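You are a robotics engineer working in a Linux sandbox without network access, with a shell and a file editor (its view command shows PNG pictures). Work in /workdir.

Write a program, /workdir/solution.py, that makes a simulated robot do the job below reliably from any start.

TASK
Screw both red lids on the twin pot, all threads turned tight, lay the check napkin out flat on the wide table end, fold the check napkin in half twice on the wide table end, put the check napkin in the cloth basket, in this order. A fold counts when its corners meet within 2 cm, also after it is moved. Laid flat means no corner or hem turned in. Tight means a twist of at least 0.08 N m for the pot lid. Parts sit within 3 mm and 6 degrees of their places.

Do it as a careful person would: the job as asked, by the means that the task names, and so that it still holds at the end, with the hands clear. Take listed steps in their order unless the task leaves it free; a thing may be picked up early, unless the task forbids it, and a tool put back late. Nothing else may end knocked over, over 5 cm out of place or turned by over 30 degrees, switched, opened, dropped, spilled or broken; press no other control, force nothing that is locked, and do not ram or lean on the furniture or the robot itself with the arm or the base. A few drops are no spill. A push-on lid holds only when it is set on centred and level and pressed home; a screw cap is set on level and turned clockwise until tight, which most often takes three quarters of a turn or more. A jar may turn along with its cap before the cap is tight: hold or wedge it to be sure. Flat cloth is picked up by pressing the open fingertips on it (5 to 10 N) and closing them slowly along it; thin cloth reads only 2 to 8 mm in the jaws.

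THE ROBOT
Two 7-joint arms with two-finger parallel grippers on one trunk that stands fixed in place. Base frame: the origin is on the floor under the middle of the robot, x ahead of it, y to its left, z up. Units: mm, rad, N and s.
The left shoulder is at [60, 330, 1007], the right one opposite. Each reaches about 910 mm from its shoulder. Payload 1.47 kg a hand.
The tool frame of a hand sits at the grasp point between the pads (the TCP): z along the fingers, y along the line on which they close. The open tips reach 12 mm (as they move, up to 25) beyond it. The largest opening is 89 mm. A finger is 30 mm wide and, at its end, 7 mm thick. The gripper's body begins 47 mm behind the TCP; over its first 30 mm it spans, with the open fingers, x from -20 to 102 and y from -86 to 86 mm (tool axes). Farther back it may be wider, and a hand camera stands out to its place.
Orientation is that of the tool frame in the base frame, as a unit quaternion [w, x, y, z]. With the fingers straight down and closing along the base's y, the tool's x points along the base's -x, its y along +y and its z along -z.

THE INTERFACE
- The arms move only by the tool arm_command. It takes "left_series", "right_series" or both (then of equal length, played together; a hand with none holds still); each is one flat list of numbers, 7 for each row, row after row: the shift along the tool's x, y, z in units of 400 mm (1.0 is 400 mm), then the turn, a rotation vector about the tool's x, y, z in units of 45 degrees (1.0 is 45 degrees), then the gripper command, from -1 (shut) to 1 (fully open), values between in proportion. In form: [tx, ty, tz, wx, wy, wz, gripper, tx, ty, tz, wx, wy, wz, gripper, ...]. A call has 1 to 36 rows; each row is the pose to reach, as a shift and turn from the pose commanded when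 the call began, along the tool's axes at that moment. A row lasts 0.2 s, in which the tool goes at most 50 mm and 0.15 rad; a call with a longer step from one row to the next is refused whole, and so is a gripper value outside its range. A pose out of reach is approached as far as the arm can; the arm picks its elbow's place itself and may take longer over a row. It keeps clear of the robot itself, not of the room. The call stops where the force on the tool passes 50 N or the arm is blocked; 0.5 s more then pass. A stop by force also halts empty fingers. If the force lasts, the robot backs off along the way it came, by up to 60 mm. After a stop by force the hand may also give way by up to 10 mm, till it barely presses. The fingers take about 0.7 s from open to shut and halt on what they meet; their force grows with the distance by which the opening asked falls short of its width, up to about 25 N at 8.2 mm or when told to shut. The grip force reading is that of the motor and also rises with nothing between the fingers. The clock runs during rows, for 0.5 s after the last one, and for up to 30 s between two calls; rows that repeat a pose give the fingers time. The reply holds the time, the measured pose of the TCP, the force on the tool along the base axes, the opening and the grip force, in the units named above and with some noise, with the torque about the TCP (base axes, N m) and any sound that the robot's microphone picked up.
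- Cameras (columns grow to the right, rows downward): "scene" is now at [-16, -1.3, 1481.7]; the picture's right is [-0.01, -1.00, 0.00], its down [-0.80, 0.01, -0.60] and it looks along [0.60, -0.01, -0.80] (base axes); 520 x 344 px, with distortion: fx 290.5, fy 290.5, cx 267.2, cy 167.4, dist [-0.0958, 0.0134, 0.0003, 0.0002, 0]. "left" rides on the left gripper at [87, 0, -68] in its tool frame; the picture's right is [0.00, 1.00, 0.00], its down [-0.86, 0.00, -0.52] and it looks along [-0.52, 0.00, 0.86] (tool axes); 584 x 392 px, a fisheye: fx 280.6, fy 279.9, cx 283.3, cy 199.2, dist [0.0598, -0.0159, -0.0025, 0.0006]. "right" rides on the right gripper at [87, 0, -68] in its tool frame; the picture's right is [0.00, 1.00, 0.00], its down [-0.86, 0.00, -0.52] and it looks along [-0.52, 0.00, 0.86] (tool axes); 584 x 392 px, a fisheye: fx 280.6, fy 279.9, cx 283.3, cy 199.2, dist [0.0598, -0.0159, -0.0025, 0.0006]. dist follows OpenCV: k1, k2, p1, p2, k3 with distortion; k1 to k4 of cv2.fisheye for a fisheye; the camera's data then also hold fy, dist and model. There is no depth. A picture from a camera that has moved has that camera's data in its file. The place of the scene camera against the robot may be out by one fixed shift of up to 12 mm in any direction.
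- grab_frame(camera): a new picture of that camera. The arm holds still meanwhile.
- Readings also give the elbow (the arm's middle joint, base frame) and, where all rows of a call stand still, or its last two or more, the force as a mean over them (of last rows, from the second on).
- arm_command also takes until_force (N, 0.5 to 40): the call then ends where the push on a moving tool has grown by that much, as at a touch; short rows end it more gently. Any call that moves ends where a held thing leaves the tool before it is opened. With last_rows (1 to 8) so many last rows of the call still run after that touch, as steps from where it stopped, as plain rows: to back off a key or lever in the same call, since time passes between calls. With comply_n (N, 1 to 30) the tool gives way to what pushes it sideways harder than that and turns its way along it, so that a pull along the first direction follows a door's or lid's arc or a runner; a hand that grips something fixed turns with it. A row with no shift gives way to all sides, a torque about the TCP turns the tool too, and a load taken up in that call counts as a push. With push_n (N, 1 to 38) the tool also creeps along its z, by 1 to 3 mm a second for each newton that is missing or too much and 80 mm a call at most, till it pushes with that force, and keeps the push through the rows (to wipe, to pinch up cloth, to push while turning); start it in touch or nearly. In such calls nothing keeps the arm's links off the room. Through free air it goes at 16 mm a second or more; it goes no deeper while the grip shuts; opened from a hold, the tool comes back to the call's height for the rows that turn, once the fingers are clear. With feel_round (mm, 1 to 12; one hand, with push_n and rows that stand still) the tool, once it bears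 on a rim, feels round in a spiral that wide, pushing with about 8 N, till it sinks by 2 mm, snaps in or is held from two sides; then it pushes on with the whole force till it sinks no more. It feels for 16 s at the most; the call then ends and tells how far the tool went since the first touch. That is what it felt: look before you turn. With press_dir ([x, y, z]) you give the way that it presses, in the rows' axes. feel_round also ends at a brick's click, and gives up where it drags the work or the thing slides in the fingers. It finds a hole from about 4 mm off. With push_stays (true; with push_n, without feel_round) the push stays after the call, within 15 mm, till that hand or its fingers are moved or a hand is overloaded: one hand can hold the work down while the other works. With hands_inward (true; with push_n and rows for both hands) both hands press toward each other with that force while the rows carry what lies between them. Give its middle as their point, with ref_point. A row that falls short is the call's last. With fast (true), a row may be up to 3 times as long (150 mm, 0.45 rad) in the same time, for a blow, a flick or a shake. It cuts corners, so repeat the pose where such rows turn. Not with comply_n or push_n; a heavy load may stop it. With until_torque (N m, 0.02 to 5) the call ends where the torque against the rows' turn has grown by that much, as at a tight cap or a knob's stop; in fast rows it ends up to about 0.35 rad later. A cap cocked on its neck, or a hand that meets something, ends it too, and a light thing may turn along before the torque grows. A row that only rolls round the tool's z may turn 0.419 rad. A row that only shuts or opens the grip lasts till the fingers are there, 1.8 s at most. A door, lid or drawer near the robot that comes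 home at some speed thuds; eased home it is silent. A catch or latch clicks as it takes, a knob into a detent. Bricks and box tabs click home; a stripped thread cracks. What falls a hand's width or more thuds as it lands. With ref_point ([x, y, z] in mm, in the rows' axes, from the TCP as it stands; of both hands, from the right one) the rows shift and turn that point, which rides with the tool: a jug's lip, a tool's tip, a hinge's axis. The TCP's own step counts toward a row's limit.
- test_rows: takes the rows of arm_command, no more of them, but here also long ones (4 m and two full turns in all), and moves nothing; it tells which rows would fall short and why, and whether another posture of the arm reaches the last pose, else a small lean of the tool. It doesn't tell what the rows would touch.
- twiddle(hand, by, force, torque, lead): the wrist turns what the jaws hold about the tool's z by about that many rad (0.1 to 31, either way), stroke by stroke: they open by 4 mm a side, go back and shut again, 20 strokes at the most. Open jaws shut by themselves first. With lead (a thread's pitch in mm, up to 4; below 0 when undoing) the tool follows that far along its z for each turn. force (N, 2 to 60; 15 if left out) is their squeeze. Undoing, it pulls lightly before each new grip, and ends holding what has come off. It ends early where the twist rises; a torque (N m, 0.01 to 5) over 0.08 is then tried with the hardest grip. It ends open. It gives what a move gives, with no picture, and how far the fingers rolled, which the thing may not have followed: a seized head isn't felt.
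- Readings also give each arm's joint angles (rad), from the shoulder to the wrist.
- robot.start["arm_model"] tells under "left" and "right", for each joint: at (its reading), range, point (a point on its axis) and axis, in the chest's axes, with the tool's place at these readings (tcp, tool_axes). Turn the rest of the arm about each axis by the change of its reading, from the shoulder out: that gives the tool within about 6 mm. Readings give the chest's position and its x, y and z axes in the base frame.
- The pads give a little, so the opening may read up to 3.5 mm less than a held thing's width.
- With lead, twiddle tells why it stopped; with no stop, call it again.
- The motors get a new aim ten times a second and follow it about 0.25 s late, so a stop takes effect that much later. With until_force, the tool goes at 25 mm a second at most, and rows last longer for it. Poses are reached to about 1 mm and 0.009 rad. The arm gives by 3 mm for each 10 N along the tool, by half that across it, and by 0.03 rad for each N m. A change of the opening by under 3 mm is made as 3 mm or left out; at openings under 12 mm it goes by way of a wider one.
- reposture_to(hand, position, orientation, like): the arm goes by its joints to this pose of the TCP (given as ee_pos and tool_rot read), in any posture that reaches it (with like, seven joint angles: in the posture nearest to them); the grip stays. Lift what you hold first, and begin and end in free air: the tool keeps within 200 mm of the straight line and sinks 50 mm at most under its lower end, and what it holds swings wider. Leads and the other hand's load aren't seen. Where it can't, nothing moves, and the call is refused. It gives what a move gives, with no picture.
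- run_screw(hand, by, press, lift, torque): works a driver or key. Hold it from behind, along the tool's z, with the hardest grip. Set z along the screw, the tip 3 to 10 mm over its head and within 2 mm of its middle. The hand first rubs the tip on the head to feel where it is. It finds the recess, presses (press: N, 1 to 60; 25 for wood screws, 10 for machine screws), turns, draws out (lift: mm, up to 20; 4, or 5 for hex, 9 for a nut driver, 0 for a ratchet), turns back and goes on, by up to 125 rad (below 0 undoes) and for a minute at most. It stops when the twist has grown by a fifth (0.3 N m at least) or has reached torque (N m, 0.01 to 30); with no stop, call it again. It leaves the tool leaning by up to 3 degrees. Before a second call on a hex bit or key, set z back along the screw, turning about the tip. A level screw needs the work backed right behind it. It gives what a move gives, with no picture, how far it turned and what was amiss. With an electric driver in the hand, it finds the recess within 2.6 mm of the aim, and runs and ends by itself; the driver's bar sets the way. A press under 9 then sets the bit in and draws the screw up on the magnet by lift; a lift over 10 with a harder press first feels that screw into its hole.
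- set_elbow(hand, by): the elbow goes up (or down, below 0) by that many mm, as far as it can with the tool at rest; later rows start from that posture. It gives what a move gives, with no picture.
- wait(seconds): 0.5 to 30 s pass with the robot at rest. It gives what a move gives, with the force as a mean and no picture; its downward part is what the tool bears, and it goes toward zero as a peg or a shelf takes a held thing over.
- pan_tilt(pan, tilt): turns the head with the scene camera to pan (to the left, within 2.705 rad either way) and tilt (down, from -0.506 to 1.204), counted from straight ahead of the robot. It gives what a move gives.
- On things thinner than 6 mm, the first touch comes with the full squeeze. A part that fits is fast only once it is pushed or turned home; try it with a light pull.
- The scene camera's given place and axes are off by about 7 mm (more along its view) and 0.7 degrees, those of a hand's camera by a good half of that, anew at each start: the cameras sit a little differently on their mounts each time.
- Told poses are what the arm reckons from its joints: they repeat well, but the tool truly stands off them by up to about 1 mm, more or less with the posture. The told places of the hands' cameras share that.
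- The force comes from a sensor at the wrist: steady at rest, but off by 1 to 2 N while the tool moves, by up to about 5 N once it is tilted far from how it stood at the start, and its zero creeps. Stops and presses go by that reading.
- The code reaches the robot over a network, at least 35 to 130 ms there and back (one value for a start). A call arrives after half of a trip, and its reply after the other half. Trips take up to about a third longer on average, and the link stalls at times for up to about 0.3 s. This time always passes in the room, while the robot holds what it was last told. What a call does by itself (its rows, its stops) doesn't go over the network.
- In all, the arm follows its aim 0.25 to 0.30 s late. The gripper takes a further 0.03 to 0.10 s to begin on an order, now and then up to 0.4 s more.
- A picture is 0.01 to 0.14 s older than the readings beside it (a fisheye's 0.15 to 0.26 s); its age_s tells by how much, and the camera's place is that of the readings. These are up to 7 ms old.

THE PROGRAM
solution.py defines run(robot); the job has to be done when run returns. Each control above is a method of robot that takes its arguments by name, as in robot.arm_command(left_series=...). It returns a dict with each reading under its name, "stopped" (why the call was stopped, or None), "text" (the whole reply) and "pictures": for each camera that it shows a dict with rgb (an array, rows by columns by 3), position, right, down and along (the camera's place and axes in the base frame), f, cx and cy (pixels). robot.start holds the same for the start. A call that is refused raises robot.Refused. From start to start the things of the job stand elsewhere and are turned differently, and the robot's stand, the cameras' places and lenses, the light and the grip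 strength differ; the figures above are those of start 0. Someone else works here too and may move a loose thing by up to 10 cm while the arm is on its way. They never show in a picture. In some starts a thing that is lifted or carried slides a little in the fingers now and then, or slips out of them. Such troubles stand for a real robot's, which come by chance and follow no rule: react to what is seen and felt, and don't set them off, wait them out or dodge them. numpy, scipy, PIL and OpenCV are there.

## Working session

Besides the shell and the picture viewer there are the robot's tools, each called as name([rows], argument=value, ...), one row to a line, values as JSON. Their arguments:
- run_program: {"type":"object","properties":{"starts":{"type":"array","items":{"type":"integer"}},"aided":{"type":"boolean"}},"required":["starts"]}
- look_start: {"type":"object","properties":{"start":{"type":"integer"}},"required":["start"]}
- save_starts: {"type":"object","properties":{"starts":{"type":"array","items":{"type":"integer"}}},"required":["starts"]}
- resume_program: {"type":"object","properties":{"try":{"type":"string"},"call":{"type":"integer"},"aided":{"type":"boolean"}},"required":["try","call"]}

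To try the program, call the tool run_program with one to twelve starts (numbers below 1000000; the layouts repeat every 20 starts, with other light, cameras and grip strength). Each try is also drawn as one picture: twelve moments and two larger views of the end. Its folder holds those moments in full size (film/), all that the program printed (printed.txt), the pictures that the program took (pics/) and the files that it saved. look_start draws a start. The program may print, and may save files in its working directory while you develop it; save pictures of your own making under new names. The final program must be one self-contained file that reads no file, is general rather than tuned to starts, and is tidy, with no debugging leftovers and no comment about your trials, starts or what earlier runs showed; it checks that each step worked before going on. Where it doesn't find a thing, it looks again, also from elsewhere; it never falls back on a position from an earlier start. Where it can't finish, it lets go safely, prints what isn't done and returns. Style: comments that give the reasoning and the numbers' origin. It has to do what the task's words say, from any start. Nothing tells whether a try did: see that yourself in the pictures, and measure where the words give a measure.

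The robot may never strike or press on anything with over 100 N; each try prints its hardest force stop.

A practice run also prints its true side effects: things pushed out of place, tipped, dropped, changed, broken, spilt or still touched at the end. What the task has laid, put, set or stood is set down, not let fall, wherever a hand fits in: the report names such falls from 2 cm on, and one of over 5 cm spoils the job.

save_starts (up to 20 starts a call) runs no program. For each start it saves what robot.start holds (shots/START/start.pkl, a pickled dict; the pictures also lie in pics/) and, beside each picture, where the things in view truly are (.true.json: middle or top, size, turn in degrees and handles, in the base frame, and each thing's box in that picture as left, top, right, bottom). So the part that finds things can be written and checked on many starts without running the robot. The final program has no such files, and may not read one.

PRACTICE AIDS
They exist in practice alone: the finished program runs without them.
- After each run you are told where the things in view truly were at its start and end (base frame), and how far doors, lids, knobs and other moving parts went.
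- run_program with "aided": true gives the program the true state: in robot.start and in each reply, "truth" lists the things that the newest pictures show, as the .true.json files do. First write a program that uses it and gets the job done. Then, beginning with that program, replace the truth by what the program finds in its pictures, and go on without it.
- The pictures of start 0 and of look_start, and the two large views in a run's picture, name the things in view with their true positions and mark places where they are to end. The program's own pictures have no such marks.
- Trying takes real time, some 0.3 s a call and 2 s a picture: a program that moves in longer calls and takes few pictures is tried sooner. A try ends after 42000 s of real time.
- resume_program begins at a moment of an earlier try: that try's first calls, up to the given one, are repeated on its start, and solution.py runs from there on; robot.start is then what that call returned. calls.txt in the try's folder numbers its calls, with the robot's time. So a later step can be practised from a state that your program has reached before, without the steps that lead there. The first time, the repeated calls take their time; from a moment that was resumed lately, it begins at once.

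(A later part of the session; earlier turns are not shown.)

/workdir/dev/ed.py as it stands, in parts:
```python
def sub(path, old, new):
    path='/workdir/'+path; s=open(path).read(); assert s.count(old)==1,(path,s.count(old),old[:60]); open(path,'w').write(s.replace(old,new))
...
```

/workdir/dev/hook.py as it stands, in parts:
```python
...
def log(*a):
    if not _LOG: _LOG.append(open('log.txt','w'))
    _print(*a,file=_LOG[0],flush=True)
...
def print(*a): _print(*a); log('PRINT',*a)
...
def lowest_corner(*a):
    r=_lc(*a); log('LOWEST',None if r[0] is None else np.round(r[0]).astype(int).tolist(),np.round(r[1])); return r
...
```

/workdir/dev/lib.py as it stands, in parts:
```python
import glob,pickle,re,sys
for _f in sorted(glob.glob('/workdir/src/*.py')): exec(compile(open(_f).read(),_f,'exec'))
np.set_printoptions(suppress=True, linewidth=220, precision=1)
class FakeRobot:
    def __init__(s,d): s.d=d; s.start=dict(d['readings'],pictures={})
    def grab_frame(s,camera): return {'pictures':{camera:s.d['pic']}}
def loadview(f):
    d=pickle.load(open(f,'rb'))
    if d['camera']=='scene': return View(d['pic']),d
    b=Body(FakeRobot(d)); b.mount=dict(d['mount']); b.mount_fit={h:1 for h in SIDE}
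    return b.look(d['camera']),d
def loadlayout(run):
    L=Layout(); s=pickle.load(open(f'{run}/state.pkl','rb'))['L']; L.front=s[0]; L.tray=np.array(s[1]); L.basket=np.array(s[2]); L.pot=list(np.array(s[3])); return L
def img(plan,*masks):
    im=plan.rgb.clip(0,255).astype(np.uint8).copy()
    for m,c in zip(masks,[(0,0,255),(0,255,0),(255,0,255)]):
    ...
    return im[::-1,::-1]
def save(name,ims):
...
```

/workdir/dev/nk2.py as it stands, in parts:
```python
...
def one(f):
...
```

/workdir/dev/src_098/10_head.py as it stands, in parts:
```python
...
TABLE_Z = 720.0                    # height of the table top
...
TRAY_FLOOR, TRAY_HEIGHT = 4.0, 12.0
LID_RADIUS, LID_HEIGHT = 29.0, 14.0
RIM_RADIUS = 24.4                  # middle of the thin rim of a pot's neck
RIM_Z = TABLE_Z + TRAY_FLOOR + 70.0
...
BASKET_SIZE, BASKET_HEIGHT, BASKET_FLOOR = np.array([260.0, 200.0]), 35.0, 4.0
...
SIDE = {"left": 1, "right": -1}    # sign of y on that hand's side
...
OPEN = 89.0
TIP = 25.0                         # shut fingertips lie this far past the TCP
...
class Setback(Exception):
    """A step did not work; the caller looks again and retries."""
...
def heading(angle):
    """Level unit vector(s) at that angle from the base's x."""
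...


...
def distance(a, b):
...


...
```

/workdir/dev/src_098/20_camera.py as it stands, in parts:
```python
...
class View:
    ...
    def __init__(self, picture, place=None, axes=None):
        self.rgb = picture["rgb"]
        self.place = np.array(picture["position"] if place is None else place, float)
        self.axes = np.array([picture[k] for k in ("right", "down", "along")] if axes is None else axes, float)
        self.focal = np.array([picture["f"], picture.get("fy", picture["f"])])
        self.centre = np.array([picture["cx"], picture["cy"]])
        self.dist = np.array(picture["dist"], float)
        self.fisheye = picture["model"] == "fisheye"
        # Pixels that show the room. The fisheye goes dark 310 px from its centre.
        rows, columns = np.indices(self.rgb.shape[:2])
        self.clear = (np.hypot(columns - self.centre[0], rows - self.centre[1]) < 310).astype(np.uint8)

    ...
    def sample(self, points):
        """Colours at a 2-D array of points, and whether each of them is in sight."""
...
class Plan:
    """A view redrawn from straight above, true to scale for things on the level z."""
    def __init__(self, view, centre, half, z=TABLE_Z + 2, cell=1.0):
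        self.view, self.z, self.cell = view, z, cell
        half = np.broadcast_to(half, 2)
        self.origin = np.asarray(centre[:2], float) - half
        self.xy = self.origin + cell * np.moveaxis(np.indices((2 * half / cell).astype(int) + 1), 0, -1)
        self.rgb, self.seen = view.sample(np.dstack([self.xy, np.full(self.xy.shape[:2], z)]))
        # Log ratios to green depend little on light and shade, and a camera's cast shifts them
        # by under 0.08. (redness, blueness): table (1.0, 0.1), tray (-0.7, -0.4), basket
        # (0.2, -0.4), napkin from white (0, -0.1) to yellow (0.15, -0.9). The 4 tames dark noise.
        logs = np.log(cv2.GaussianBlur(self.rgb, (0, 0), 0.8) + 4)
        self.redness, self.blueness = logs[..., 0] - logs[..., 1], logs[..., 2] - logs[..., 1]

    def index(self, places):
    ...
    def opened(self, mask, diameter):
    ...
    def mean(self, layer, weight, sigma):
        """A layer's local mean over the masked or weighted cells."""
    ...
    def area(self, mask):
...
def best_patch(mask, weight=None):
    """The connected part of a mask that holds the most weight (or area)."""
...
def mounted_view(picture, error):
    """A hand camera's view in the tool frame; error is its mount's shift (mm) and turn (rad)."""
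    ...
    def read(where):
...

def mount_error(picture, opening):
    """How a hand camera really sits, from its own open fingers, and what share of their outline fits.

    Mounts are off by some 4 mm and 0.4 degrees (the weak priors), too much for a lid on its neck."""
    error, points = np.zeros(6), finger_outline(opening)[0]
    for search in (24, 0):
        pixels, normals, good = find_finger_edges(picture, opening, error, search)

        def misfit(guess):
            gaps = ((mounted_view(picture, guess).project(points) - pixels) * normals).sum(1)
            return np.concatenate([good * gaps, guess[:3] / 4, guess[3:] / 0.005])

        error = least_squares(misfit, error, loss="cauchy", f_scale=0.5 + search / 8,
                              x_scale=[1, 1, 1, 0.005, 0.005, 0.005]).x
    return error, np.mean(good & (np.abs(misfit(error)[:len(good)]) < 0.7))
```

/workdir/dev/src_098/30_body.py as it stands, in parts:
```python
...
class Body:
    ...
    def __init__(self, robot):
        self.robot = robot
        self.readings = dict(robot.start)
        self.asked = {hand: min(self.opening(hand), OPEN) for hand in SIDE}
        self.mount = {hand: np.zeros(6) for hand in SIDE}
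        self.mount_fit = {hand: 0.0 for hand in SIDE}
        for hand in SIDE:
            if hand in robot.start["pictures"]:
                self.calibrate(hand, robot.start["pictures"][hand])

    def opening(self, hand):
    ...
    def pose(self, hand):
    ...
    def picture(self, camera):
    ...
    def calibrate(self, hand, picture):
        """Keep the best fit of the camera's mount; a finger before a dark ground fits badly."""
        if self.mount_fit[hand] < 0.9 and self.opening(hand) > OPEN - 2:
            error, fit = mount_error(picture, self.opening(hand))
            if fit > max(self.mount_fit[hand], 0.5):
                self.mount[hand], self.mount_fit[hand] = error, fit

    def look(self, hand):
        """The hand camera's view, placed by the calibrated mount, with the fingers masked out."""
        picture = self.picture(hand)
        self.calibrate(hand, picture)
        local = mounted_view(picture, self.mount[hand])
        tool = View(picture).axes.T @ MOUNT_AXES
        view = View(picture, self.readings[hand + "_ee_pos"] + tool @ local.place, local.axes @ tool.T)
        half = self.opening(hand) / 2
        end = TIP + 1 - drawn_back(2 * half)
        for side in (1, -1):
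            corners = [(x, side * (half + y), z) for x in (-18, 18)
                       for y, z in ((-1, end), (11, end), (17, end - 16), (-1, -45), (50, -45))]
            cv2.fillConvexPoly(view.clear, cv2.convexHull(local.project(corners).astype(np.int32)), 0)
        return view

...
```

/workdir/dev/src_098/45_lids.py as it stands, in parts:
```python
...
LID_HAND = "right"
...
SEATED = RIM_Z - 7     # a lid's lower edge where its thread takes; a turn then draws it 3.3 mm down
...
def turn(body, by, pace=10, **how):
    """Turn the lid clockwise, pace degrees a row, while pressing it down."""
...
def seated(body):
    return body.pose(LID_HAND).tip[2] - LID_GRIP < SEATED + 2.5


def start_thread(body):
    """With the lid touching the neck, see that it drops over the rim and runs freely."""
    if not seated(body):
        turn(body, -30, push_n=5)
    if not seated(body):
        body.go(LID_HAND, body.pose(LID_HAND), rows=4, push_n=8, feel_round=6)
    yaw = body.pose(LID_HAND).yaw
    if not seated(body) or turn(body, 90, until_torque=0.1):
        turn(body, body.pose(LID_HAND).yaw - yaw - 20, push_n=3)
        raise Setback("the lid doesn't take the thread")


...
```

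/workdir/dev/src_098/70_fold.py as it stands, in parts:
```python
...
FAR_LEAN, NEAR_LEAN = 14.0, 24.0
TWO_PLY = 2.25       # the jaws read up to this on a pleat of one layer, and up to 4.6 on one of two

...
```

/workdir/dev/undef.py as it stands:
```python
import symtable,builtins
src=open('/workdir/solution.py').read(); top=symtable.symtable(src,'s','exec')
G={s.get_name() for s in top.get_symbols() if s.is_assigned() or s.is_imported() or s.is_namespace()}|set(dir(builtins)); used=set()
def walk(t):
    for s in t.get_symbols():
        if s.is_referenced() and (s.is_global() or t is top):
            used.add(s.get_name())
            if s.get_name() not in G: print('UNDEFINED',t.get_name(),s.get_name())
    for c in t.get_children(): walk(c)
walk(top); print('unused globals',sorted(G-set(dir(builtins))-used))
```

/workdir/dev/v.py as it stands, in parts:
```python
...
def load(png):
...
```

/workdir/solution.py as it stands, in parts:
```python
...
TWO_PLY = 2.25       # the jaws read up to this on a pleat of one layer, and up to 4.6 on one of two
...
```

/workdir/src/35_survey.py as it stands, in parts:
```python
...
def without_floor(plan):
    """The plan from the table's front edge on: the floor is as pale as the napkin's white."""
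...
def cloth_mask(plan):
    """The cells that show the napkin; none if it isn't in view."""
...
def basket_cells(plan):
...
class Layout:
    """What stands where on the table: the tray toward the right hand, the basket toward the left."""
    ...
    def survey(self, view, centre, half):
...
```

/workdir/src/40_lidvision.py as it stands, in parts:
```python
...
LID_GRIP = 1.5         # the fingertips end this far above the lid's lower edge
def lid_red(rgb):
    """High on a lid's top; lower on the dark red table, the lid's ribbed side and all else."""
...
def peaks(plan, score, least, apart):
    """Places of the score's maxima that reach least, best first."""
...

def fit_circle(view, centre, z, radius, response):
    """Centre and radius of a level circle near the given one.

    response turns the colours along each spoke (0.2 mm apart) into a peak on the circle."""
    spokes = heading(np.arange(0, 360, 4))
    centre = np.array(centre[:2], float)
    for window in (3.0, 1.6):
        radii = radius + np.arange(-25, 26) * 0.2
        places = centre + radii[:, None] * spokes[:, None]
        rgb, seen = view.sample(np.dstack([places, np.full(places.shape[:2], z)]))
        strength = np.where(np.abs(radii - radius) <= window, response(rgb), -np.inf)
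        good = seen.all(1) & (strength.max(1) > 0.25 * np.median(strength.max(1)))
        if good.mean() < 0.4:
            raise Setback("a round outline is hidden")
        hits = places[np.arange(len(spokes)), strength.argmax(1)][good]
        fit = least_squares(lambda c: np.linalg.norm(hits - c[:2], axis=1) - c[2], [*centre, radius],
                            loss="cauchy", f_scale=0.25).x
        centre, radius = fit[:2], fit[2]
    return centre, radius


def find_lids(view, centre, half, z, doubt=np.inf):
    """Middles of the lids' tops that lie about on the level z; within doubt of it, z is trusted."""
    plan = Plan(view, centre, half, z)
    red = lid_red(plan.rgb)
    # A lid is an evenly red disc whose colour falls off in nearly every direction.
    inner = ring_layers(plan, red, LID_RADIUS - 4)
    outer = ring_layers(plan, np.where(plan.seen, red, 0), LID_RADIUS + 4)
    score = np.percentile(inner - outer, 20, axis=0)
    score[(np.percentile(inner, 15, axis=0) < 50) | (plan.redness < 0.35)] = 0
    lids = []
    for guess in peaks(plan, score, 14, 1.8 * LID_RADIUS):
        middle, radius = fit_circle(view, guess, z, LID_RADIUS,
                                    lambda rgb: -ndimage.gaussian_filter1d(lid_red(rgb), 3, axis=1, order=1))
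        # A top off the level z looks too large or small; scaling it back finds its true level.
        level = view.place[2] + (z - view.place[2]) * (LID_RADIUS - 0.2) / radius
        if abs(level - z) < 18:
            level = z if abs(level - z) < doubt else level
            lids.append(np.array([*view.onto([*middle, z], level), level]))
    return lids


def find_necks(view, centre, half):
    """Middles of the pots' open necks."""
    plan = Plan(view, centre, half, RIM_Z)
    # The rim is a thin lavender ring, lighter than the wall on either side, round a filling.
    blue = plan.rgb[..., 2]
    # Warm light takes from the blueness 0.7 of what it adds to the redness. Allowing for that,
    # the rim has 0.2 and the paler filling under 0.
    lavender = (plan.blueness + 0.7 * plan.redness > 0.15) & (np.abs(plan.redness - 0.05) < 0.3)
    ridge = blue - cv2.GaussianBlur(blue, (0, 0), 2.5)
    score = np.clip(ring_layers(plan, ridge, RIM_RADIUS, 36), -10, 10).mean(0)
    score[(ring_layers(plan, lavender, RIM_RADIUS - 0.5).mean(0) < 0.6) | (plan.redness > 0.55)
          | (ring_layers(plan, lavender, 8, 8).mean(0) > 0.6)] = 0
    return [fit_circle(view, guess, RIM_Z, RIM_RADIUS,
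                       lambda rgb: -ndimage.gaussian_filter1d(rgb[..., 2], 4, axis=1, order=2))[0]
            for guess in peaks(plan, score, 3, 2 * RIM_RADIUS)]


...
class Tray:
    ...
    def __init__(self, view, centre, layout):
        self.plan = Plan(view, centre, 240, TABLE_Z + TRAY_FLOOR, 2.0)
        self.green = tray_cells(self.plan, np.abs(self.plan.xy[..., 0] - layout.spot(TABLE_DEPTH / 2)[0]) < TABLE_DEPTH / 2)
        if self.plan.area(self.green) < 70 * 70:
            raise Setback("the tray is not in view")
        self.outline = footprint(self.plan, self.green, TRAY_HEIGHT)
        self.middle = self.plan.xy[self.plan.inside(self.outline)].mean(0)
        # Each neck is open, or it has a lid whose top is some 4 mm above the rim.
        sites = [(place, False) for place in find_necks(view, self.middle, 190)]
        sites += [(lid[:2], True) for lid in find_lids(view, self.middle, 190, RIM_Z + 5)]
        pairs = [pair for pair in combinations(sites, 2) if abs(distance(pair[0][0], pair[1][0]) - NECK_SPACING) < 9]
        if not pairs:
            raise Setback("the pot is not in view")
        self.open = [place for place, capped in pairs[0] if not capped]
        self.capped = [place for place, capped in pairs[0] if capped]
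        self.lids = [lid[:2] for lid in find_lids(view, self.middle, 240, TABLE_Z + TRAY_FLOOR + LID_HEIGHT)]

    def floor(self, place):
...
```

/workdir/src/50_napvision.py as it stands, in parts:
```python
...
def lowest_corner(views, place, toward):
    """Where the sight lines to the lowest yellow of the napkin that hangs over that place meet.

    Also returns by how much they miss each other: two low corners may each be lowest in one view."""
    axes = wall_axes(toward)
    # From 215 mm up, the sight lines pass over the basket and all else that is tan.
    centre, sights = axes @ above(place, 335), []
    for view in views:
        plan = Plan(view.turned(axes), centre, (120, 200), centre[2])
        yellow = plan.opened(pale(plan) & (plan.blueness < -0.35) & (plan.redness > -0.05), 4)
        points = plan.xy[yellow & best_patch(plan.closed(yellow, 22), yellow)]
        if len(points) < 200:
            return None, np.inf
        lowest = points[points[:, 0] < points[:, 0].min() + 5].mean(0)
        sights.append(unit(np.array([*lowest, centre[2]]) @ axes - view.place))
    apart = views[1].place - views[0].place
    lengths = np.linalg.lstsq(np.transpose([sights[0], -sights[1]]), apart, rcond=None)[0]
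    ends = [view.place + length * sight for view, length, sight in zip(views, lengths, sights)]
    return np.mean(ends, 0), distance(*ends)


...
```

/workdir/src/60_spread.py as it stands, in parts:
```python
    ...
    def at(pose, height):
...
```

```bash
cd /workdir; python3 - <<'E'
exec(open('/workdir/dev/ed.py').read())
sub('src/45_lids.py','''    return body.pose(LID_HAND).tip[2] - LID_GRIP < SEATED + 2.5
''','''    """Whether the held lid is nearer to its seat than to lying on the rim."""
    return body.pose(LID_HAND).tip[2] - LID_GRIP < SEATED + 4
''')
sub('src/45_lids.py','''    """With the lid touching the neck, see that it drops over the rim and runs freely."""
    if not seated(body):
        turn(body, -30, push_n=5)
''','''    """With the lid touching the neck, see that it drops over the rim and runs freely.

    Turned backward, it stops at the thread's start and would take the pot along, so every turn feels."""
    if not seated(body):
        turn(body, -30, 5, push_n=5, until_torque=0.1)
''')
sub('src/45_lids.py','''yaw - 20, push_n=3)''','''yaw - 20, 5, push_n=3, until_torque=0.15)''')
sub('src/40_lidvision.py','''def fit_circle(view, centre, z, radius, response):
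    """Centre and radius of a level circle near the given one.
''','''def fit_circle(view, centre, z, radius, response):
    """Centre and radius of a level circle near the given one; None if most of it is hidden.
''')
sub('src/40_lidvision.py','''            raise Setback("a round outline is hidden")
''','''            return None
''')
sub('src/40_lidvision.py','''    """Middles of the lids' tops that lie about on the level z; within doubt of it, z is trusted."""''',
'''    """Middles of the lids' tops that lie about on the level z, clearest first; within doubt of it, z is trusted."""''')
sub('src/40_lidvision.py','''    lids = []
    for guess in peaks(plan, score, 14, 1.8 * LID_RADIUS):
        middle, radius = fit_circle(view, guess, z, LID_RADIUS,
                                    lambda rgb: -ndimage.gaussian_filter1d(lid_red(rgb), 3, axis=1, order=1))
''','''    circles = [fit_circle(view, guess, z, LID_RADIUS, lambda rgb: -ndimage.gaussian_filter1d(lid_red(rgb), 3, axis=1, order=1))
               for guess in peaks(plan, score, 14, 1.8 * LID_RADIUS)]
    lids = []
    for middle, radius in filter(None, circles):
''')
sub('src/40_lidvision.py','''    return [fit_circle(view, guess, RIM_Z, RIM_RADIUS,
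                       lambda rgb: -ndimage.gaussian_filter1d(rgb[..., 2], 4, axis=1, order=2))[0]
            for guess in peaks(plan, score, 3, 2 * RIM_RADIUS)]
''','''    circles = [fit_circle(view, guess, RIM_Z, RIM_RADIUS, lambda rgb: -ndimage.gaussian_filter1d(rgb[..., 2], 4, axis=1, order=2))
               for guess in peaks(plan, score, 3, 2 * RIM_RADIUS)]
    return [middle for middle, _ in filter(None, circles)]
''')
sub('src/40_lidvision.py','''        self.lids = [lid[:2] for lid in find_lids(view, self.middle, 240, TABLE_Z + TRAY_FLOOR + LID_HEIGHT)]
''','''        # There are as many loose lids as open necks; a bright patch of the wood may faintly look like one more.
        self.lids = [lid[:2] for lid in find_lids(view, self.middle, 240, TABLE_Z + TRAY_FLOOR + LID_HEIGHT)][:len(self.open)]
''')
sub('src/70_fold.py','''TWO_PLY = 2.25       # the jaws read up to this on a pleat of one layer, and up to 4.6 on one of two''',
'''TWO_PLY = 2.05       # the jaws read up to this on a pleat of one layer, and up to 4.6 on one of two''')
E
python3 dev/nk2.py | grep -v "L2'\], .*L2'\], .*L2'\]\]"; python3 dev/nk2.py | grep 'start8[67]'; cat dev/hook.py | head -120; ls runs/109_start197/
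```

```text
096_start164/v005_right.pkl [[1.0, 1.6, 'L2'], [1.0, 1.6, 'L3'], [1.0, 1.6, 'L2']]
096_start167/v005_right.pkl [[1.6, 2.2, 'L2'], [1.6, 2.2, 'L3'], [1.6, 2.2, 'L2']]
096_start171/v005_right.pkl [[0.9, 1.7, 'L4'], [0.9, 1.7, 'L4'], [0.9, 1.7, 'L2']]
109_start197/v005_right.pkl [[1.9, 2.5, 'L2'], [1.9, 2.5, 'L3'], [1.9, 2.5, 'L2']]
109_start199/v005_right.pkl [[1.8, 2.4, 'L3'], [1.8, 2.4, 'L4'], [1.8, 2.4, 'L2']]
109_start203/v013_right.pkl [[3.6, 3.2, 'L2'], [3.7, 3.2, 'L3'], [3.7, 3.2, 'L2']]
090_start86/v005_right.pkl [[0.6, 1.2, 'L2'], [0.6, 1.2, 'L2'], [0.6, 1.2, 'L2']]
090_start87/v005_right.pkl [[3.9, 4.2, 'L2'], [3.9, 4.3, 'L2'], [3.9, 4.3, 'L2']]

# ======== DEV HOOK (not part of the final program)
import pickle, time as _time
np.set_printoptions(suppress=True, linewidth=220, precision=1)
_LOG=[]; _N=[0]; _T0=_time.time()
def log(*a):
    if not _LOG: _LOG.append(open('log.txt','w'))
    _print(*a,file=_LOG[0],flush=True)
_print=print
def print(*a): _print(*a); log('PRINT',*a)
def truth(b,name): return [t for t in b.readings.get('truth') or [] if t['name']==name]
def tline(b):
    if not b.readings.get('truth'): return ''
    if getattr(b,'stage','lids')=='lids':
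        return ' | '+' '.join(f"{t['name'][-3:]}{[int(v) for v in t['centre']]}{t['yaw']:.0f}/{t['tilt']}".replace(' ','') for t in b.readings['truth'] if 'pot' in t['name'] and 'tray' not in t['name'])
    t=truth(b,'check napkin')
    return f" | {np.array(t[0]['own_corners']).astype(int).tolist()} top{t[0]['top_z']:.0f} o{t[0]['lies_open']}".replace(', ',',') if t else ''
_send=Body.send
def send(b,series,options):
    r=_send(b,series,options); _N[0]+=1; s=f"#{_N[0]} t={b.readings['clock']:.1f} "
    for h in series:
        p=b.pose(h); g=series[h][-1]
        s+=f"{h[0].upper()}{np.round(p.tip-[0,0,720],1).tolist() if p.tip[2]<735 else np.round(p.tip-[0,0,720]).astype(int).tolist()} y{p.yaw:.0f} l{np.round(p.lean).astype(int).tolist()} e{distance(p.tip,g.tip):.1f} op{b.opening(h)} F{b.force(h).tolist()} tz{b.twist(h)} j={np.round(b.readings[h+'_joint angles'],1).tolist()} ".replace(', ',',')
    snd=[l for l in b.readings['text'].split('\n') if 'sound' in l or 'heard' in l or 'short' in l]
    log(s,options or '',('ASKED' if 'asked' in r else r[:200]) if r else '',snd or '',tline(b).strip()); return r
Body.send=send
_pic=Body.picture
def picture(b,camera):
    r=b.robot.grab_frame(camera=camera); _N[0]+=1
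    if 'truth' in r: b.readings['truth']=r['truth']
    p=r['pictures'][camera]
    pickle.dump({'pic':p,'readings':{k:v for k,v in b.readings.items() if k not in('pictures','arm_model')},'mount':b.mount,'camera':camera},open(f'v{_N[0]:03d}_{camera}.pkl','wb'))
    log(f'#{_N[0]} pic',camera); return p
Body.picture=picture
_init=Body.__init__
def init(b,robot):
    _init(b,robot)
    if not hasattr(robot,'_w'):
        robot._w=1; f=robot.reposture_to
        def g(**k):
            _N[0]+=1; h=k['hand']
            try: r=f(**k)
            except robot.Refused as e: log(f'#{_N[0]} reposture REFUSED',e); raise
            log(f'#{_N[0]} t={r["clock"]:.1f} reposture',h,b.readings[h+'_joint angles'],r[h+'_joint angles'],r['stopped'] or ''); return r
        robot.reposture_to=g
    for h in SIDE:
        if b.readings[h+'_finger_force']>8: b.asked[h]=0 if b.opening(h)<20 else 45
Body.__init__=init

def start(robot):
    b=Body(robot); b.stage='nap'; L=Layout()
    if robot.start['clock']<0.1:
        b.park('left','right'); robot.pan_tilt(pan=0,tilt=0.92); _N[0]+=1
        L.survey(View(b.picture('scene')),(620,0),(380,850))
        for p in truth(b,'twin pot'): L.pot=[np.array(p['centre'][:2])+s*41*heading(p['yaw']) for s in (1,-1)]
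    else:
        key=robot.start['clock']; STATE=min(STATES,key=lambda s:distance(s['key'],key)); b.n=STATE['n']; log('STATE',b.n)
        L.front,L.tray,L.basket,*pot=map(np.array,STATE['L']); L.pot=list(pot[0]) if pot else []
        b.mount={h:np.array(m) for h,m in STATE['mount'].items()}; b.mount_fit={h:1 for h in SIDE}
    return b,L
def keep(b,L): pickle.dump({'L':(L.front,L.tray.round(1).tolist(),L.basket.round(1).tolist(),np.round(L.pot,1).tolist()),'mount':{h:m.tolist() for h,m in b.mount.items()}},open('state.pkl','wb'))
def skew(c): return distance(c[0],c[2])-distance(c[1],c[3])
def report(n):
    c=n.corners(); log('SEEN',c.round().astype(int).tolist(),'sides',side_lengths(c).round().astype(int).tolist(),'gaps',n.corner_gaps().round().astype(int).tolist(),'area',round(n.area/LONG/SHORT,3))
_ov=overview
def overview(b,L):
    n=_ov(b,L); keep(b,L); log('gap',round(L.gap),L.spot(0).round()); report(n); return n
def _named(f):
    def g(*a,**k):
        log('>>',f.__name__); return f(*a,**k)
    return g
for _k in 'swap_to_flap catch_lowest take_long_hem take_near_hem lay_back draw_out put_down fold_lengthwise fold_crosswise put_in_basket make_room iron smooth take_crest'.split(): globals()[_k]=_named(globals()[_k])
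def spreadof(b):
    t=truth(b,'check napkin')
    if t:
        c=np.array(t[0]['own_corners']); return np.linalg.norm(c[:,None]-c,axis=2).round(1)[np.triu_indices(4,1)].tolist()
_le=lid_edge
def lid_edge(v,p):
    r=_le(v,p); log('edge',round(r,1)); return r
_hi=home_in
def home_in(*a):
    r=_hi(*a); log('home',np.round(r,1)); return r
_hang=hang
def hang(b,*a):
    r=_hang(b,*a); t=truth(b,'check napkin'); s=''
    if t:
        c=np.array(t[0]['own_corners'])
        for h in SIDE:
            d=np.linalg.norm(c-b.pose(h).tip,axis=1); s+=f' {h[0]}:c{d.argmin()}@{d.min():.0f}'
    log('HANG',round(r),s); return r
_pn=Napkin.pinch_near
def _pn2(n,L,hand,goal,*a,**k):
    r=_pn(n,L,hand,goal,*a,**k); log('GOAL',hand,np.round(goal).astype(int).tolist(),'->',np.round(r.tip[:2]).astype(int).tolist(),round(r.yaw)); return r
Napkin.pinch_near=_pn2
_lc=lowest_corner
def lowest_corner(*a):
    r=_lc(*a); log('LOWEST',None if r[0] is None else np.round(r[0]).astype(int).tolist(),np.round(r[1])); return r
_uh=upper_half
def upper_half(f,o):
    r=_uh(f,o); log('UPPER',r,round(np.log(f.stripes(o,heading(-62))/f.stripes(o,heading(62))),1)); return r
_ho=hangs_open
def hangs_open(b):
    r=_ho(b); log('OPEN',r); return r
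def cs(b): return np.array(truth(b,'check napkin')[0]['own_corners']) if truth(b,'check napkin') else None
_ms=measure; _L=[]
def measure(b,near,*a):
    r=_ms(b,near,*a)
    t=truth(b,'check napkin')
    log('MEAS',r.round().astype(int).tolist(),side_lengths(r).astype(float).round(1).tolist(),'strip',round(strip_error(r),1),'packet',round(packet_error(r),1))
    if t: log('TRUE',np.array(t[0]['own_corners']).astype(int).tolist(),spreadof(b),'top',t[0]['top_z'],t[0]['lies_open'])
    return r
_dn=do_napkin
def do_napkin(b,L):
    b.stage='nap'; log('NAPKIN t',b.readings['clock'],round(_time.time()-_T0)); return _dn(b,L)
_tv=two_views
def two_views(b,near,height,*a):
    r=_tv(b,near,height,*a)
    if height==410:
        c=mean_corners(r); own=cs(b); s=''
        if own is not None:
calls.txt
film
film.png
log.txt
pics
printed.txt
solution.py
state.pkl
v003_scene.pkl
v005_right.pkl
v007_right.pkl
v013_right.pkl
v015_right.pkl
v033_right.pkl
v035_right.pkl
v041_right.pkl
v043_right.pkl
v061_right.pkl
v063_right.pkl
v065_right.pkl
v067_right.pkl
v075_left.pkl
v077_left.pkl
v087_right.pkl
v089_right.pkl
v096_scene.pkl
v100_right.pkl
v108_scene.pkl
v114_right.pkl
v120_right.pkl
v122_right.pkl
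v124_right.pkl
v136_right.pkl
v138_right.pkl
v151_right.pkl
v153_right.pkl
v158_left.pkl
v159_right.pkl
v173_left.pkl
v176_left.pkl
v178_left.pkl
v187_left.pkl
v189_left.pkl
```

```bash
cd /workdir; cat > dev/nk4.py <<'E'
exec(open('/workdir/dev/lib.py').read())
from multiprocessing import Pool
CASTS=((0,0),(0.11,-0.09),(-0.09,0.08))
def cast(v,r,b):
    v=copy(v); v.rgb=np.clip(v.rgb*np.exp([r,0,b]),0,255).astype(np.uint8); return v
def one(run):
    L=loadlayout(run); out=[run]; prev=None
    for f in sorted(glob.glob(run+'/v*.pkl')):
        v,d=loadview(f); n=f.split('/')[-1][:-4]
        tr=[t for t in d['readings'].get('truth') or [] if t['name']=='check napkin']
        try:
            if n=='v003_scene':
                r=[]
                for c in CASTS:
                    l=Layout()
                    try: l.survey(cast(v,*c),(620,0),(380,850)); r.append((round(l.front),round(l.gap),round(cv2.contourArea(np.float32(l.basket))/1e3),round(cv2.contourArea(np.float32(l.tray))/1e3)))
                    except Setback as e: r.append(str(e))
                out.append(f'{n} survey {r}')
            elif abs(v.axes[2][2])<0.75 and d['camera']!='scene':
                if prev is not None:
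                    free=d['camera']; place,toward=np.array([max(L.front+100,620),0.]),heading(-65*SIDE[free])
                    r=[lowest_corner([cast(prev,*c),cast(v,*c)],place,toward) for c in CASTS]
                    out.append(f'{n} lowest {[(None if a is None else a.round().astype(int).tolist(),round(min(m,999))) for a,m in r]}'); prev=None
                else: prev=v
            elif int(n[1:4])>55 and tr:
                c0=np.array(tr[0]['own_corners']).mean(0)
                ms=[cloth_mask(without_floor(Plan(cast(v,*c),c0,(220,330),TABLE_Z+2))) for c in CASTS]
                r=[round((m^ms[0]).sum()/1e3,1) for m in ms[1:]]
                bs=[]
                for c in CASTS:
                    plan=without_floor(Plan(cast(v,*c),L.basket.mean(0),(190,280),TABLE_Z+BASKET_HEIGHT,2.0)); bs.append(round(plan.area(best_patch(plan.opened(ndimage.binary_fill_holes(basket_cells(plan)),40)))/1e3))
                if max(r)>0.6 or np.ptp(bs)>2: out.append(f'{n} area {ms[0].sum()//1000} diff {r} basket {bs}')
        except Setback as e: out.append(f'{n} {e}')
    return '\n'.join(out)
with Pool(2) as p:
    for r in p.map(one,[f'runs/109_start{s}' for s in sys.argv[1:]]): print(r)
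E
time python3 dev/nk4.py 197 198 200 213
```

```text
runs/109_start197
v003_scene survey [(375, 506, 52, 21), (352, 511, 30, 19), (412, 492, 55, 29)]
v061_right the table is not in view
v063_right area 30 diff [np.float64(0.3), np.float64(0.1)] basket [46, 44, 42]
v065_right area 35 diff [np.float64(0.4), np.float64(0.2)] basket [45, 45, 42]
v077_left lowest [([681, -32, 1020], 0), ([680, -36, 1015], 0), ([681, -32, 1021], 1)]
v089_right lowest [([680, -62, 1014], 16), ([680, -62, 1013], 17), ([680, -62, 1014], 16)]
v096_scene area 73 diff [np.float64(0.5), np.float64(0.2)] basket [26, 10, 25]
v100_right the table is not in view
v108_scene area 73 diff [np.float64(0.2), np.float64(0.3)] basket [46, 0, 45]
v114_right area 90 diff [np.float64(0.7), np.float64(0.1)] basket [56, 45, 51]
v120_right area 113 diff [np.float64(0.4), np.float64(0.2)] basket [56, 46, 51]
v122_right area 113 diff [np.float64(0.4), np.float64(0.2)] basket [56, 45, 53]
v124_right area 112 diff [np.float64(0.4), np.float64(0.1)] basket [57, 46, 53]
v136_right area 115 diff [np.float64(0.5), np.float64(0.3)] basket [55, 45, 53]
v138_right area 115 diff [np.float64(0.4), np.float64(0.2)] basket [57, 46, 55]
v151_right area 59 diff [np.float64(0.4), np.float64(0.2)] basket [51, 45, 47]
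v153_right area 58 diff [np.float64(0.3), np.float64(0.1)] basket [58, 45, 56]
v158_left the table is not in view
v173_left area 30 diff [np.float64(0.2), np.float64(0.1)] basket [57, 55, 51]
v176_left area 30 diff [np.float64(0.2), np.float64(0.1)] basket [53, 42, 51]
runs/109_start198
v003_scene survey [(412, 494, 49, 30), (404, 514, 48, 21), (416, 496, 48, 30)]
v072_right the table is not in view
v088_left lowest [([647, -9, 1022], 10), ([645, -7, 1018], 10), ([647, -6, 1026], 16)]
v099_right the table is not in view
v112_right area 73 diff [np.float64(0.7), np.float64(0.2)] basket [56, 47, 56]
v118_right area 111 diff [np.float64(0.3), np.float64(0.1)] basket [56, 46, 56]
v161_left the table is not in view
runs/109_start200
v065_right the table is not in view
v067_right area 34 diff [np.float64(0.3), np.float64(0.1)] basket [56, 54, 47]
v080_right area 34 diff [np.float64(0.3), np.float64(0.1)] basket [56, 54, 46]
v092_left lowest [([652, -5, 979], 5), ([653, -6, 975], 6), ([652, -5, 981], 3)]
v099_scene area 68 diff [np.float64(0.2), np.float64(0.1)] basket [55, 50, 53]
v103_right the table is not in view
v110_scene area 73 diff [np.float64(0.3), np.float64(0.2)] basket [59, 47, 57]
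v116_right area 91 diff [np.float64(0.2), np.float64(0.1)] basket [57, 50, 56]
v138_right area 113 diff [np.float64(0.3), np.float64(0.1)] basket [57, 50, 55]
v162_right area 58 diff [np.float64(0.3), np.float64(0.1)] basket [56, 47, 54]
v164_right area 57 diff [np.float64(0.2), np.float64(0.1)] basket [55, 49, 54]
v169_left the table is not in view
runs/109_start213
v059_right the table is not in view
v061_right the table is not in view
v082_right the table is not in view
v084_right area 35 diff [np.float64(0.1), np.float64(0.1)] basket [56, 56, 48]
v094_right area 35 diff [np.float64(0.1), np.float64(0.1)] basket [57, 56, 47]
v097_right area 38 diff [np.float64(0.1), np.float64(0.1)] basket [0, 3, 0]
v107_left lowest [([647, 18, 1027], 21), ([645, 16, 1022], 22), ([648, 12, 1031], 27)]
v112_left lowest [([655, -9, 1026], 7), ([654, -7, 1023], 8), ([656, -11, 1029], 10)]
v119_scene area 54 diff [np.float64(0.3), np.float64(0.4)] basket [57, 50, 55]
v123_left area 42 diff [np.float64(0.1), np.float64(0.1)] basket [47, 47, 44]
v130_scene area 29 diff [np.float64(0.1), np.float64(0.1)] basket [57, 49, 55]
v137_right lowest [([593, 26, 1020], 2), ([593, 25, 1020], 2), ([594, 27, 1021], 2)]
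v144_scene area 70 diff [np.float64(0.7), np.float64(0.2)] basket [57, 50, 55]
v155_scene area 63 diff [np.float64(0.4), np.float64(0.5)] basket [57, 51, 55]
v161_right area 90 diff [np.float64(0.5), np.float64(0.2)] basket [57, 57, 49]
v167_right area 111 diff [np.float64(0.1), np.float64(0.2)] basket [57, 57, 48]
v169_right area 110 diff [np.float64(0.1), np.float64(0.2)] basket [56, 57, 30]
v171_right area 110 diff [np.float64(0.1), np.float64(0.3)] basket [56, 56, 50]
v184_right area 111 diff [np.float64(0.1), np.float64(0.3)] basket [56, 56, 42]
v187_right area 111 diff [np.float64(0.1), np.float64(0.2)] basket [56, 56, 51]
v200_right area 58 diff [np.float64(0.1), np.float64(0.2)] basket [55, 55, 44]
v203_right area 58 diff [np.float64(0.1), np.float64(0.2)] basket [55, 56, 49]
v207_left the table is not in view
v222_left area 29 diff [np.float64(0.2), np.float64(0.1)] basket [53, 53, 50]
v225_left area 30 diff [np.float64(0.2), np.float64(0.1)] basket [53, 54, 51]
real	0m15.499s
user	0m25.641s
sys	0m1.974s
```

```bash
cd /workdir; cat > dev/nk5.py <<'E'
exec(open('/workdir/dev/lib.py').read())
from multiprocessing import Pool
def finger_cast(picture,opening,error):
    view=mounted_view(picture,error)
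    pts=np.array([[(x,s*opening/2,z) for x in np.linspace(-10,10,30) for z in np.linspace(-20,6,30)] for s in (1,-1)])
    rgb=view.sample(pts)[0].reshape(-1,3).mean(0)
    return np.log(rgb[[0,2]]/rgb[1]),rgb[1]
def one(f):
    try:
        d=pickle.load(open(f,'rb'))
        tr=d['readings'].get('truth') or []
        pot=[t for t in tr if t['name']=='twin pot'][0]
        v,d=loadview(f)
        if v.place[2]<950 or distance(v.place[:2],pot['centre'][:2])>260: return
        c=np.array(pot['centre'][:2]); plan=Plan(v,c,150,RIM_Z); out=[]
        for n in find_necks(v,c,150):
            inn=n+8*heading(np.arange(0,360,15)); out.append((np.median(plan.at(plan.redness,inn)),np.median(plan.at(plan.blueness,inn))))
        w=max(out,key=lambda o:o[1])
        fc,g=finger_cast(d['pic'],88.9,d['mount']['right'])
        return f[5:18],[*w,*fc,g]
    except Exception as e: return None
fs=sorted(glob.glob('runs/*/v005_right.pkl'))
np.set_printoptions(precision=3)
with Pool(2) as p: R=[r for r in p.map(one,fs) if r]
for r in R: print(r[0],np.array(r[1]))
A=np.array([r[1] for r in R]); print(A.mean(0),A.std(0)); print((A[:,:2]-A[:,2:4]).mean(0),(A[:,:2]-A[:,2:4]).std(0))
E
python3 dev/nk5.py
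```

```text
012_start16/v [-0.015 -0.058  0.065 -0.06  59.144]
012_start2/v0 [-0.024 -0.036  0.031 -0.047 29.332]
012_start21/v [ 0.046 -0.114  0.09  -0.169 27.411]
012_start33/v [-0.036 -0.042 -0.037 -0.036 27.413]
012_start5/v0 [-0.011 -0.093 -0.011 -0.131 31.283]
012_start9/v0 [ 0.047 -0.111  0.271 -0.139 21.733]
032_start9/v0 [ 0.048 -0.107  0.049 -0.083 25.052]
033_start101/ [-0.031 -0.027 -0.072  0.038 30.647]
033_start116/ [ 0.035 -0.144  0.06  -0.118 30.493]
033_start138/ [ 0.075 -0.129  0.112 -0.122 32.74 ]
056_start60/v [ 0.06  -0.111  0.103 -0.083 29.151]
056_start61/v [ 0.03  -0.101  0.018 -0.083 32.296]
056_start62/v [ 0.027 -0.055  0.043  0.007 20.874]
056_start64/v [ 0.042 -0.078  0.053 -0.018 26.866]
056_start66/v [ 0.032 -0.079  0.048 -0.039 32.385]
056_start67/v [ 0.064 -0.136  0.093 -0.15  30.067]
056_start69/v [ 0.022 -0.073  0.014 -0.017 29.591]
056_start71/v [ 0.018 -0.031  0.011  0.037 29.29 ]
056_start73/v [ 0.028 -0.062  0.047 -0.001 33.293]
056_start76/v [ 0.034 -0.092  0.067 -0.057 26.534]
090_start80/v [ 0.032 -0.064  0.029 -0.031 31.285]
090_start81/v [ 0.017 -0.069  0.012 -0.029 26.413]
090_start82/v [ 0.002 -0.067  0.014 -0.045 26.403]
090_start83/v [ 0.088 -0.139  0.107 -0.128 30.938]
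090_start86/v [ 0.081 -0.093  0.124 -0.057 25.781]
090_start87/v [ 0.008 -0.063 -0.02  -0.028 28.461]
090_start89/v [ 0.02  -0.091  0.002 -0.059 27.582]
090_start91/v [ 0.06  -0.121  0.064 -0.085 26.296]
090_start92/v [ 0.037 -0.055  0.057 -0.021 27.427]
090_start93/v [ 0.031 -0.076  0.051 -0.017 30.796]
090_start96/v [ 0.039 -0.1    0.036 -0.061 31.586]
090_start99/v [ 0.024 -0.075  0.028 -0.025 29.7  ]
096_start162/ [ 0.009 -0.031  0.002  0.026 31.176]
096_start163/ [ 0.016 -0.104  0.013 -0.081 30.606]
096_start164/ [ 0.048 -0.136  0.063 -0.108 25.458]
096_start165/ [ 0.039 -0.078  0.039 -0.034 25.338]
096_start166/ [ 0.038 -0.073  0.038 -0.036 32.095]
096_start167/ [ 0.024 -0.111  0.029 -0.093 28.708]
096_start168/ [ 0.039 -0.063  0.036 -0.007 31.998]
096_start169/ [-0.013 -0.006 -0.038  0.053 36.998]
096_start170/ [-0.001 -0.048 -0.    -0.001 32.589]
096_start171/ [ 0.064 -0.142  0.076 -0.135 31.11 ]
109_start196/ [-0.019 -0.051 -0.073  0.037 25.674]
109_start197/ [ 0.045 -0.058  0.053 -0.008 29.963]
109_start198/ [ 0.031 -0.101  0.046 -0.067 29.515]
109_start199/ [ 0.03  -0.134  0.016 -0.103 35.197]
109_start201/ [ 0.042 -0.09   0.047 -0.065 35.473]
109_start202/ [ 0.014 -0.067  0.027 -0.039 20.494]
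109_start203/ [ 0.158 -0.196  0.229 -0.251 21.322]
109_start207/ [ 0.061 -0.104  0.06  -0.072 39.441]
109_start209/ [ 0.064 -0.097  0.065 -0.071 27.233]
[ 0.032 -0.086  0.045 -0.057 29.777] [0.033 0.036 0.058 0.058 5.634]
[-0.013 -0.029] [0.038 0.029]
```

```bash
cd /workdir; python3 - <<'E'
exec(open('/workdir/dev/ed.py').read())
sub('src/20_camera.py','''        self.fisheye = picture["model"] == "fisheye"
''','''        self.fisheye = picture["model"] == "fisheye"
        self.cast = np.zeros(2)    # what light and camera add to a plan's redness and blueness
''')
sub('src/20_camera.py','''        # Log ratios to green depend little on light and shade, and a camera's cast shifts them
        # by under 0.08. (redness, blueness): table (1.0, 0.1), tray (-0.7, -0.4), basket
        # (0.2, -0.4), napkin from white (0, -0.1) to yellow (0.15, -0.9). The 4 tames dark noise.
        logs = np.log(cv2.GaussianBlur(self.rgb, (0, 0), 0.8) + 4)
        self.redness, self.blueness = logs[..., 0] - logs[..., 1], logs[..., 2] - logs[..., 1]
''','''        # Log ratios to green depend little on light and shade. (redness, blueness): table (1.0, 0.1),
        # tray (-0.7, -0.4), basket (0.2, -0.4), napkin from white (0, -0.1) to yellow (0.15, -0.9).
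        # The 4 tames dark noise.
        logs = np.log(cv2.GaussianBlur(self.rgb, (0, 0), 0.8) + 4)
        self.redness, self.blueness = (logs[..., channel] - logs[..., 1] - cast for channel, cast in zip((0, 2), view.cast))
''')
sub('src/20_camera.py','''def mount_error(picture, opening):''','''def colour_cast(view, opening):
    """A picture's cast, from the grey pads of the open fingers (view in the tool frame).

    Dark greys overstate it by half, which the 15 offsets; in plain light they have (0.025, -0.035)."""
    pads = [[(x, side * opening / 2, z) for x in range(-10, 11) for z in range(-20, 7)] for side in (1, -1)]
    logs = np.log(view.sample(pads)[0].mean((0, 1)) + 15)
    return logs[[0, 2]] - logs[1] - [0.025, -0.035]


def mount_error(picture, opening):''')
sub('src/30_body.py','''        self.mount_fit = {hand: 0.0 for hand in SIDE}
''','''        self.mount_fit = {hand: 0.0 for hand in SIDE}
        self.casts = {hand: [] for hand in SIDE}
''')
sub('src/30_body.py','''        """Keep the best fit of the camera's mount; a finger before a dark ground fits badly."""
        if self.mount_fit[hand] < 0.9 and self.opening(hand) > OPEN - 2:
            error, fit = mount_error(picture, self.opening(hand))
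            if fit > max(self.mount_fit[hand], 0.5):
                self.mount[hand], self.mount_fit[hand] = error, fit
''','''        """Learn the camera's mount and cast from the open fingers; before a dark ground they fit badly."""
        if self.opening(hand) < OPEN - 2:
            return
        if self.mount_fit[hand] < 0.9:
            error, fit = mount_error(picture, self.opening(hand))
            if fit > max(self.mount_fit[hand], 0.5):
                self.mount[hand], self.mount_fit[hand] = error, fit
        self.casts[hand].append(colour_cast(mounted_view(picture, self.mount[hand]), self.opening(hand)))
''')
sub('src/30_body.py','''        half = self.opening(hand) / 2
        end = TIP''','''        view.cast = np.median(self.casts[hand] or [view.cast], 0)
        half = self.opening(hand) / 2
        end = TIP''')
E
cat > dev/nk6.py <<'E'
exec(open('/workdir/dev/lib.py').read())
np.set_printoptions(precision=3)
for run in sorted(glob.glob('runs/109*')+glob.glob('runs/108*')[:4]):
    C={'left':[],'right':[]}; W={'left':[],'right':[]}; B={'left':[],'right':[]}
    try: L=loadlayout(run)
    except Exception: L=None
    for f in sorted(glob.glob(run+'/v*.pkl'))[:40]:
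        v,d=loadview(f); h=d['camera']
        if h=='scene' or d['readings'][h+'_opening']<87: continue
        C[h].append(v.cast.copy())
        if L is not None and v.place[2]>1000 and v.axes[2][2]<-0.75:
            v.cast=np.zeros(2); p=Plan(v,L.basket.mean(0),50,TABLE_Z+4,2.0)
            if p.seen.mean()>0.9: B[h].append((np.median(p.redness),np.median(p.blueness)))
    print(run[-3:],*[f"{h} n{len(C[h])} {np.median(C[h],0)} sd {np.std(C[h],0)} basket-cast {np.median(B[h],0)-np.median(C[h],0) if B[h] else ''} |" for h in C if C[h]])
E
python3 dev/nk6.py
```

```text
184 left n20 [-0.031 -0.026] sd [0.029 0.047] basket-cast [ 0.223 -0.372] | right n11 [-0.04  -0.066] sd [0.025 0.013] basket-cast [ 0.238 -0.363] |
186 left n14 [0.035 0.026] sd [0.032 0.014] basket-cast  | right n18 [-0.081  0.007] sd [0.021 0.05 ] basket-cast [ 0.247 -0.372] |
187 left n4 [-0.021 -0.047] sd [0.037 0.033] basket-cast  | right n26 [-0.055 -0.04 ] sd [0.033 0.057] basket-cast [ 0.237 -0.338] |
193 left n8 [-0.012 -0.022] sd [0.031 0.05 ] basket-cast [ 0.212 -0.409] | right n14 [-0.07   0.003] sd [0.026 0.048] basket-cast [ 0.227 -0.362] |
196 left n10 [-0.052  0.029] sd [0.028 0.049] basket-cast [ 0.226 -0.393] | right n15 [-0.087 -0.002] sd [0.029 0.029] basket-cast [ 0.219 -0.346] |
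197 left n7 [-0.025 -0.008] sd [0.032 0.038] basket-cast [ 0.218 -0.381] | right n17 [-0.024 -0.026] sd [0.027 0.042] basket-cast [ 0.231 -0.346] |
198 left n15 [-0.067 -0.034] sd [0.024 0.047] basket-cast [ 0.236 -0.364] | right n10 [-0.041 -0.064] sd [0.02  0.022] basket-cast [ 0.244 -0.356] |
199 left n5 [ 0.062 -0.033] sd [0.035 0.023] basket-cast  | right n21 [-0.048 -0.064] sd [0.025 0.047] basket-cast [ 0.24  -0.385] |
200 left n8 [-0.055 -0.04 ] sd [0.037 0.053] basket-cast [ 0.217 -0.359] | right n15 [-0.049 -0.024] sd [0.033 0.053] basket-cast [ 0.23  -0.375] |
201 left n7 [-0.034 -0.001] sd [0.041 0.02 ] basket-cast [ 0.192 -0.444] | right n22 [-0.025 -0.075] sd [0.019 0.055] basket-cast [ 0.233 -0.35 ] |
202 left n12 [-0.061 -0.047] sd [0.028 0.048] basket-cast [ 0.237 -0.381] | right n16 [-0.045 -0.03 ] sd [0.027 0.035] basket-cast [ 0.233 -0.361] |
203 right n8 [ 0.114 -0.132] sd [0.027 0.018] basket-cast  |
207 left n3 [ 0.06 -0.04] sd [0.024 0.035] basket-cast  | right n16 [-0.011 -0.082] sd [0.021 0.057] basket-cast [ 0.225 -0.326] |
209 left n16 [ 0.017 -0.029] sd [0.028 0.05 ] basket-cast [ 0.221 -0.378] | right n12 [ 0.014 -0.068] sd [0.023 0.026] basket-cast [ 0.207 -0.348] |
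211 left n8 [ 0.035 -0.083] sd [0.027 0.058] basket-cast [ 0.209 -0.363] | right n16 [ 0.032 -0.093] sd [0.028 0.051] basket-cast [ 0.217 -0.38 ] |
213 left n7 [-0.013  0.021] sd [0.036 0.031] basket-cast [ 0.186 -0.462] | right n17 [-0.127  0.04 ] sd [0.027 0.049] basket-cast [ 0.23  -0.368] |
```

```bash
cd /workdir; python3 - <<'E'
exec(open('/workdir/dev/ed.py').read())
sub('src/20_camera.py','''in plain light they have (0.025, -0.035)."""''','''in plain light they have (0, -0.06)."""''')
sub('src/20_camera.py','''- [0.025, -0.035]''','''- [0.0, -0.06]''')
sub('src/30_body.py','''        view.cast = np.median(self.casts[hand] or [view.cast], 0)
''','''        # The pads' colour wanders by 0.04 with how they face the light; only what is beyond that is a cast.
        cast = np.median(self.casts[hand] or [view.cast], 0)
        view.cast = cast - np.clip(cast, -0.04, 0.04)
''')
E
python3 dev/nk6.py | cut -c1-200; python3 dev/nk2.py | grep start203; cat dev/build.sh; dev/build.sh; python3 dev/undef.py; wc solution.py; python3 -m pyflakes solution.py 2>&1 | head
```

```text
184 left n20 [0. 0.] sd [0.004 0.023] basket-cast [ 0.192 -0.398] | right n11 [ 0.    -0.001] sd [0.006 0.002] basket-cast [ 0.197 -0.428] |
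186 left n14 [0.02  0.011] sd [0.02  0.009] basket-cast  | right n18 [-0.016  0.   ] sd [0.008 0.042] basket-cast [ 0.182 -0.366] |
187 left n4 [ 0.    -0.003] sd [0.015 0.005] basket-cast  | right n26 [0. 0.] sd [0.011 0.029] basket-cast [ 0.182 -0.378] |
193 left n8 [0. 0.] sd [0.009 0.023] basket-cast [ 0.2   -0.431] | right n14 [-0.005  0.   ] sd [0.01  0.037] basket-cast [ 0.162 -0.36 ] |
196 left n10 [0.    0.018] sd [0.002 0.033] basket-cast [ 0.174 -0.382] | right n15 [-0.022  0.   ] sd [0.016 0.019] basket-cast [ 0.154 -0.349] |
197 left n7 [0. 0.] sd [0.014 0.014] basket-cast [ 0.193 -0.389] | right n17 [0. 0.] sd [0.007 0.017] basket-cast [ 0.207 -0.372] |
198 left n15 [-0.002  0.   ] sd [0.004 0.016] basket-cast [ 0.171 -0.398] | right n10 [0. 0.] sd [0.    0.004] basket-cast [ 0.202 -0.42 ] |
199 left n5 [0.047 0.   ] sd [0.024 0.003] basket-cast  | right n21 [0. 0.] sd [0.004 0.017] basket-cast [ 0.191 -0.449] |
200 left n8 [-0.001  0.   ] sd [0.007 0.022] basket-cast [ 0.164 -0.399] | right n15 [0. 0.] sd [0.01  0.032] basket-cast [ 0.182 -0.399] |
201 left n7 [0. 0.] sd [0.009 0.   ] basket-cast [ 0.159 -0.445] | right n22 [ 0.   -0.01] sd [0.    0.023] basket-cast [ 0.209 -0.415] |
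202 left n12 [0. 0.] sd [0.002 0.017] basket-cast [ 0.175 -0.428] | right n16 [0. 0.] sd [0.01  0.017] basket-cast [ 0.188 -0.391] |
203 right n8 [ 0.099 -0.067] sd [0.027 0.018] basket-cast  |
207 left n3 [0.045 0.   ] sd [0.024 0.019] basket-cast  | right n16 [ 0.    -0.017] sd [0.005 0.024] basket-cast [ 0.214 -0.391] |
209 left n16 [0.002 0.   ] sd [0.026 0.016] basket-cast [ 0.236 -0.406] | right n12 [ 0.    -0.003] sd [0.018 0.004] basket-cast [ 0.22  -0.413] |
211 left n8 [ 0.02  -0.024] sd [0.027 0.028] basket-cast [ 0.224 -0.422] | right n16 [ 0.017 -0.028] sd [0.024 0.028] basket-cast [ 0.232 -0.445] |
213 left n7 [0.    0.006] sd [0.008 0.017] basket-cast [ 0.173 -0.447] | right n17 [-0.062  0.025] sd [0.023 0.049] basket-cast [ 0.165 -0.353] |
109_start203/v005_right.pkl [[2.9, 2.5, 'L2'], [2.9, 2.5, 'L2'], [2.9, 2.5, 'L2']]
109_start203/v013_right.pkl [[3.6, 3.2, 'L2'], [3.7, 3.2, 'L2'], [3.7, 3.2, 'L2']]
109_start203/v017_right.pkl [[2.3, 2.1, 'L2'], [2.3, 2.1, 'L2'], [2.4, 2.1, 'L2']]
#!/bin/bash
cd /workdir; cat src/*.py "$@" > solution.py; python3 -m py_compile solution.py && rm -rf __pycache__
unused globals ['run']
 1800 11531 89875 solution.py
python3.13: No module named pyflakes
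```

```bash
cd /workdir; cp -r src dev/src_110
grep -c "DEV HOOK" solution.py
```

```text
0
```

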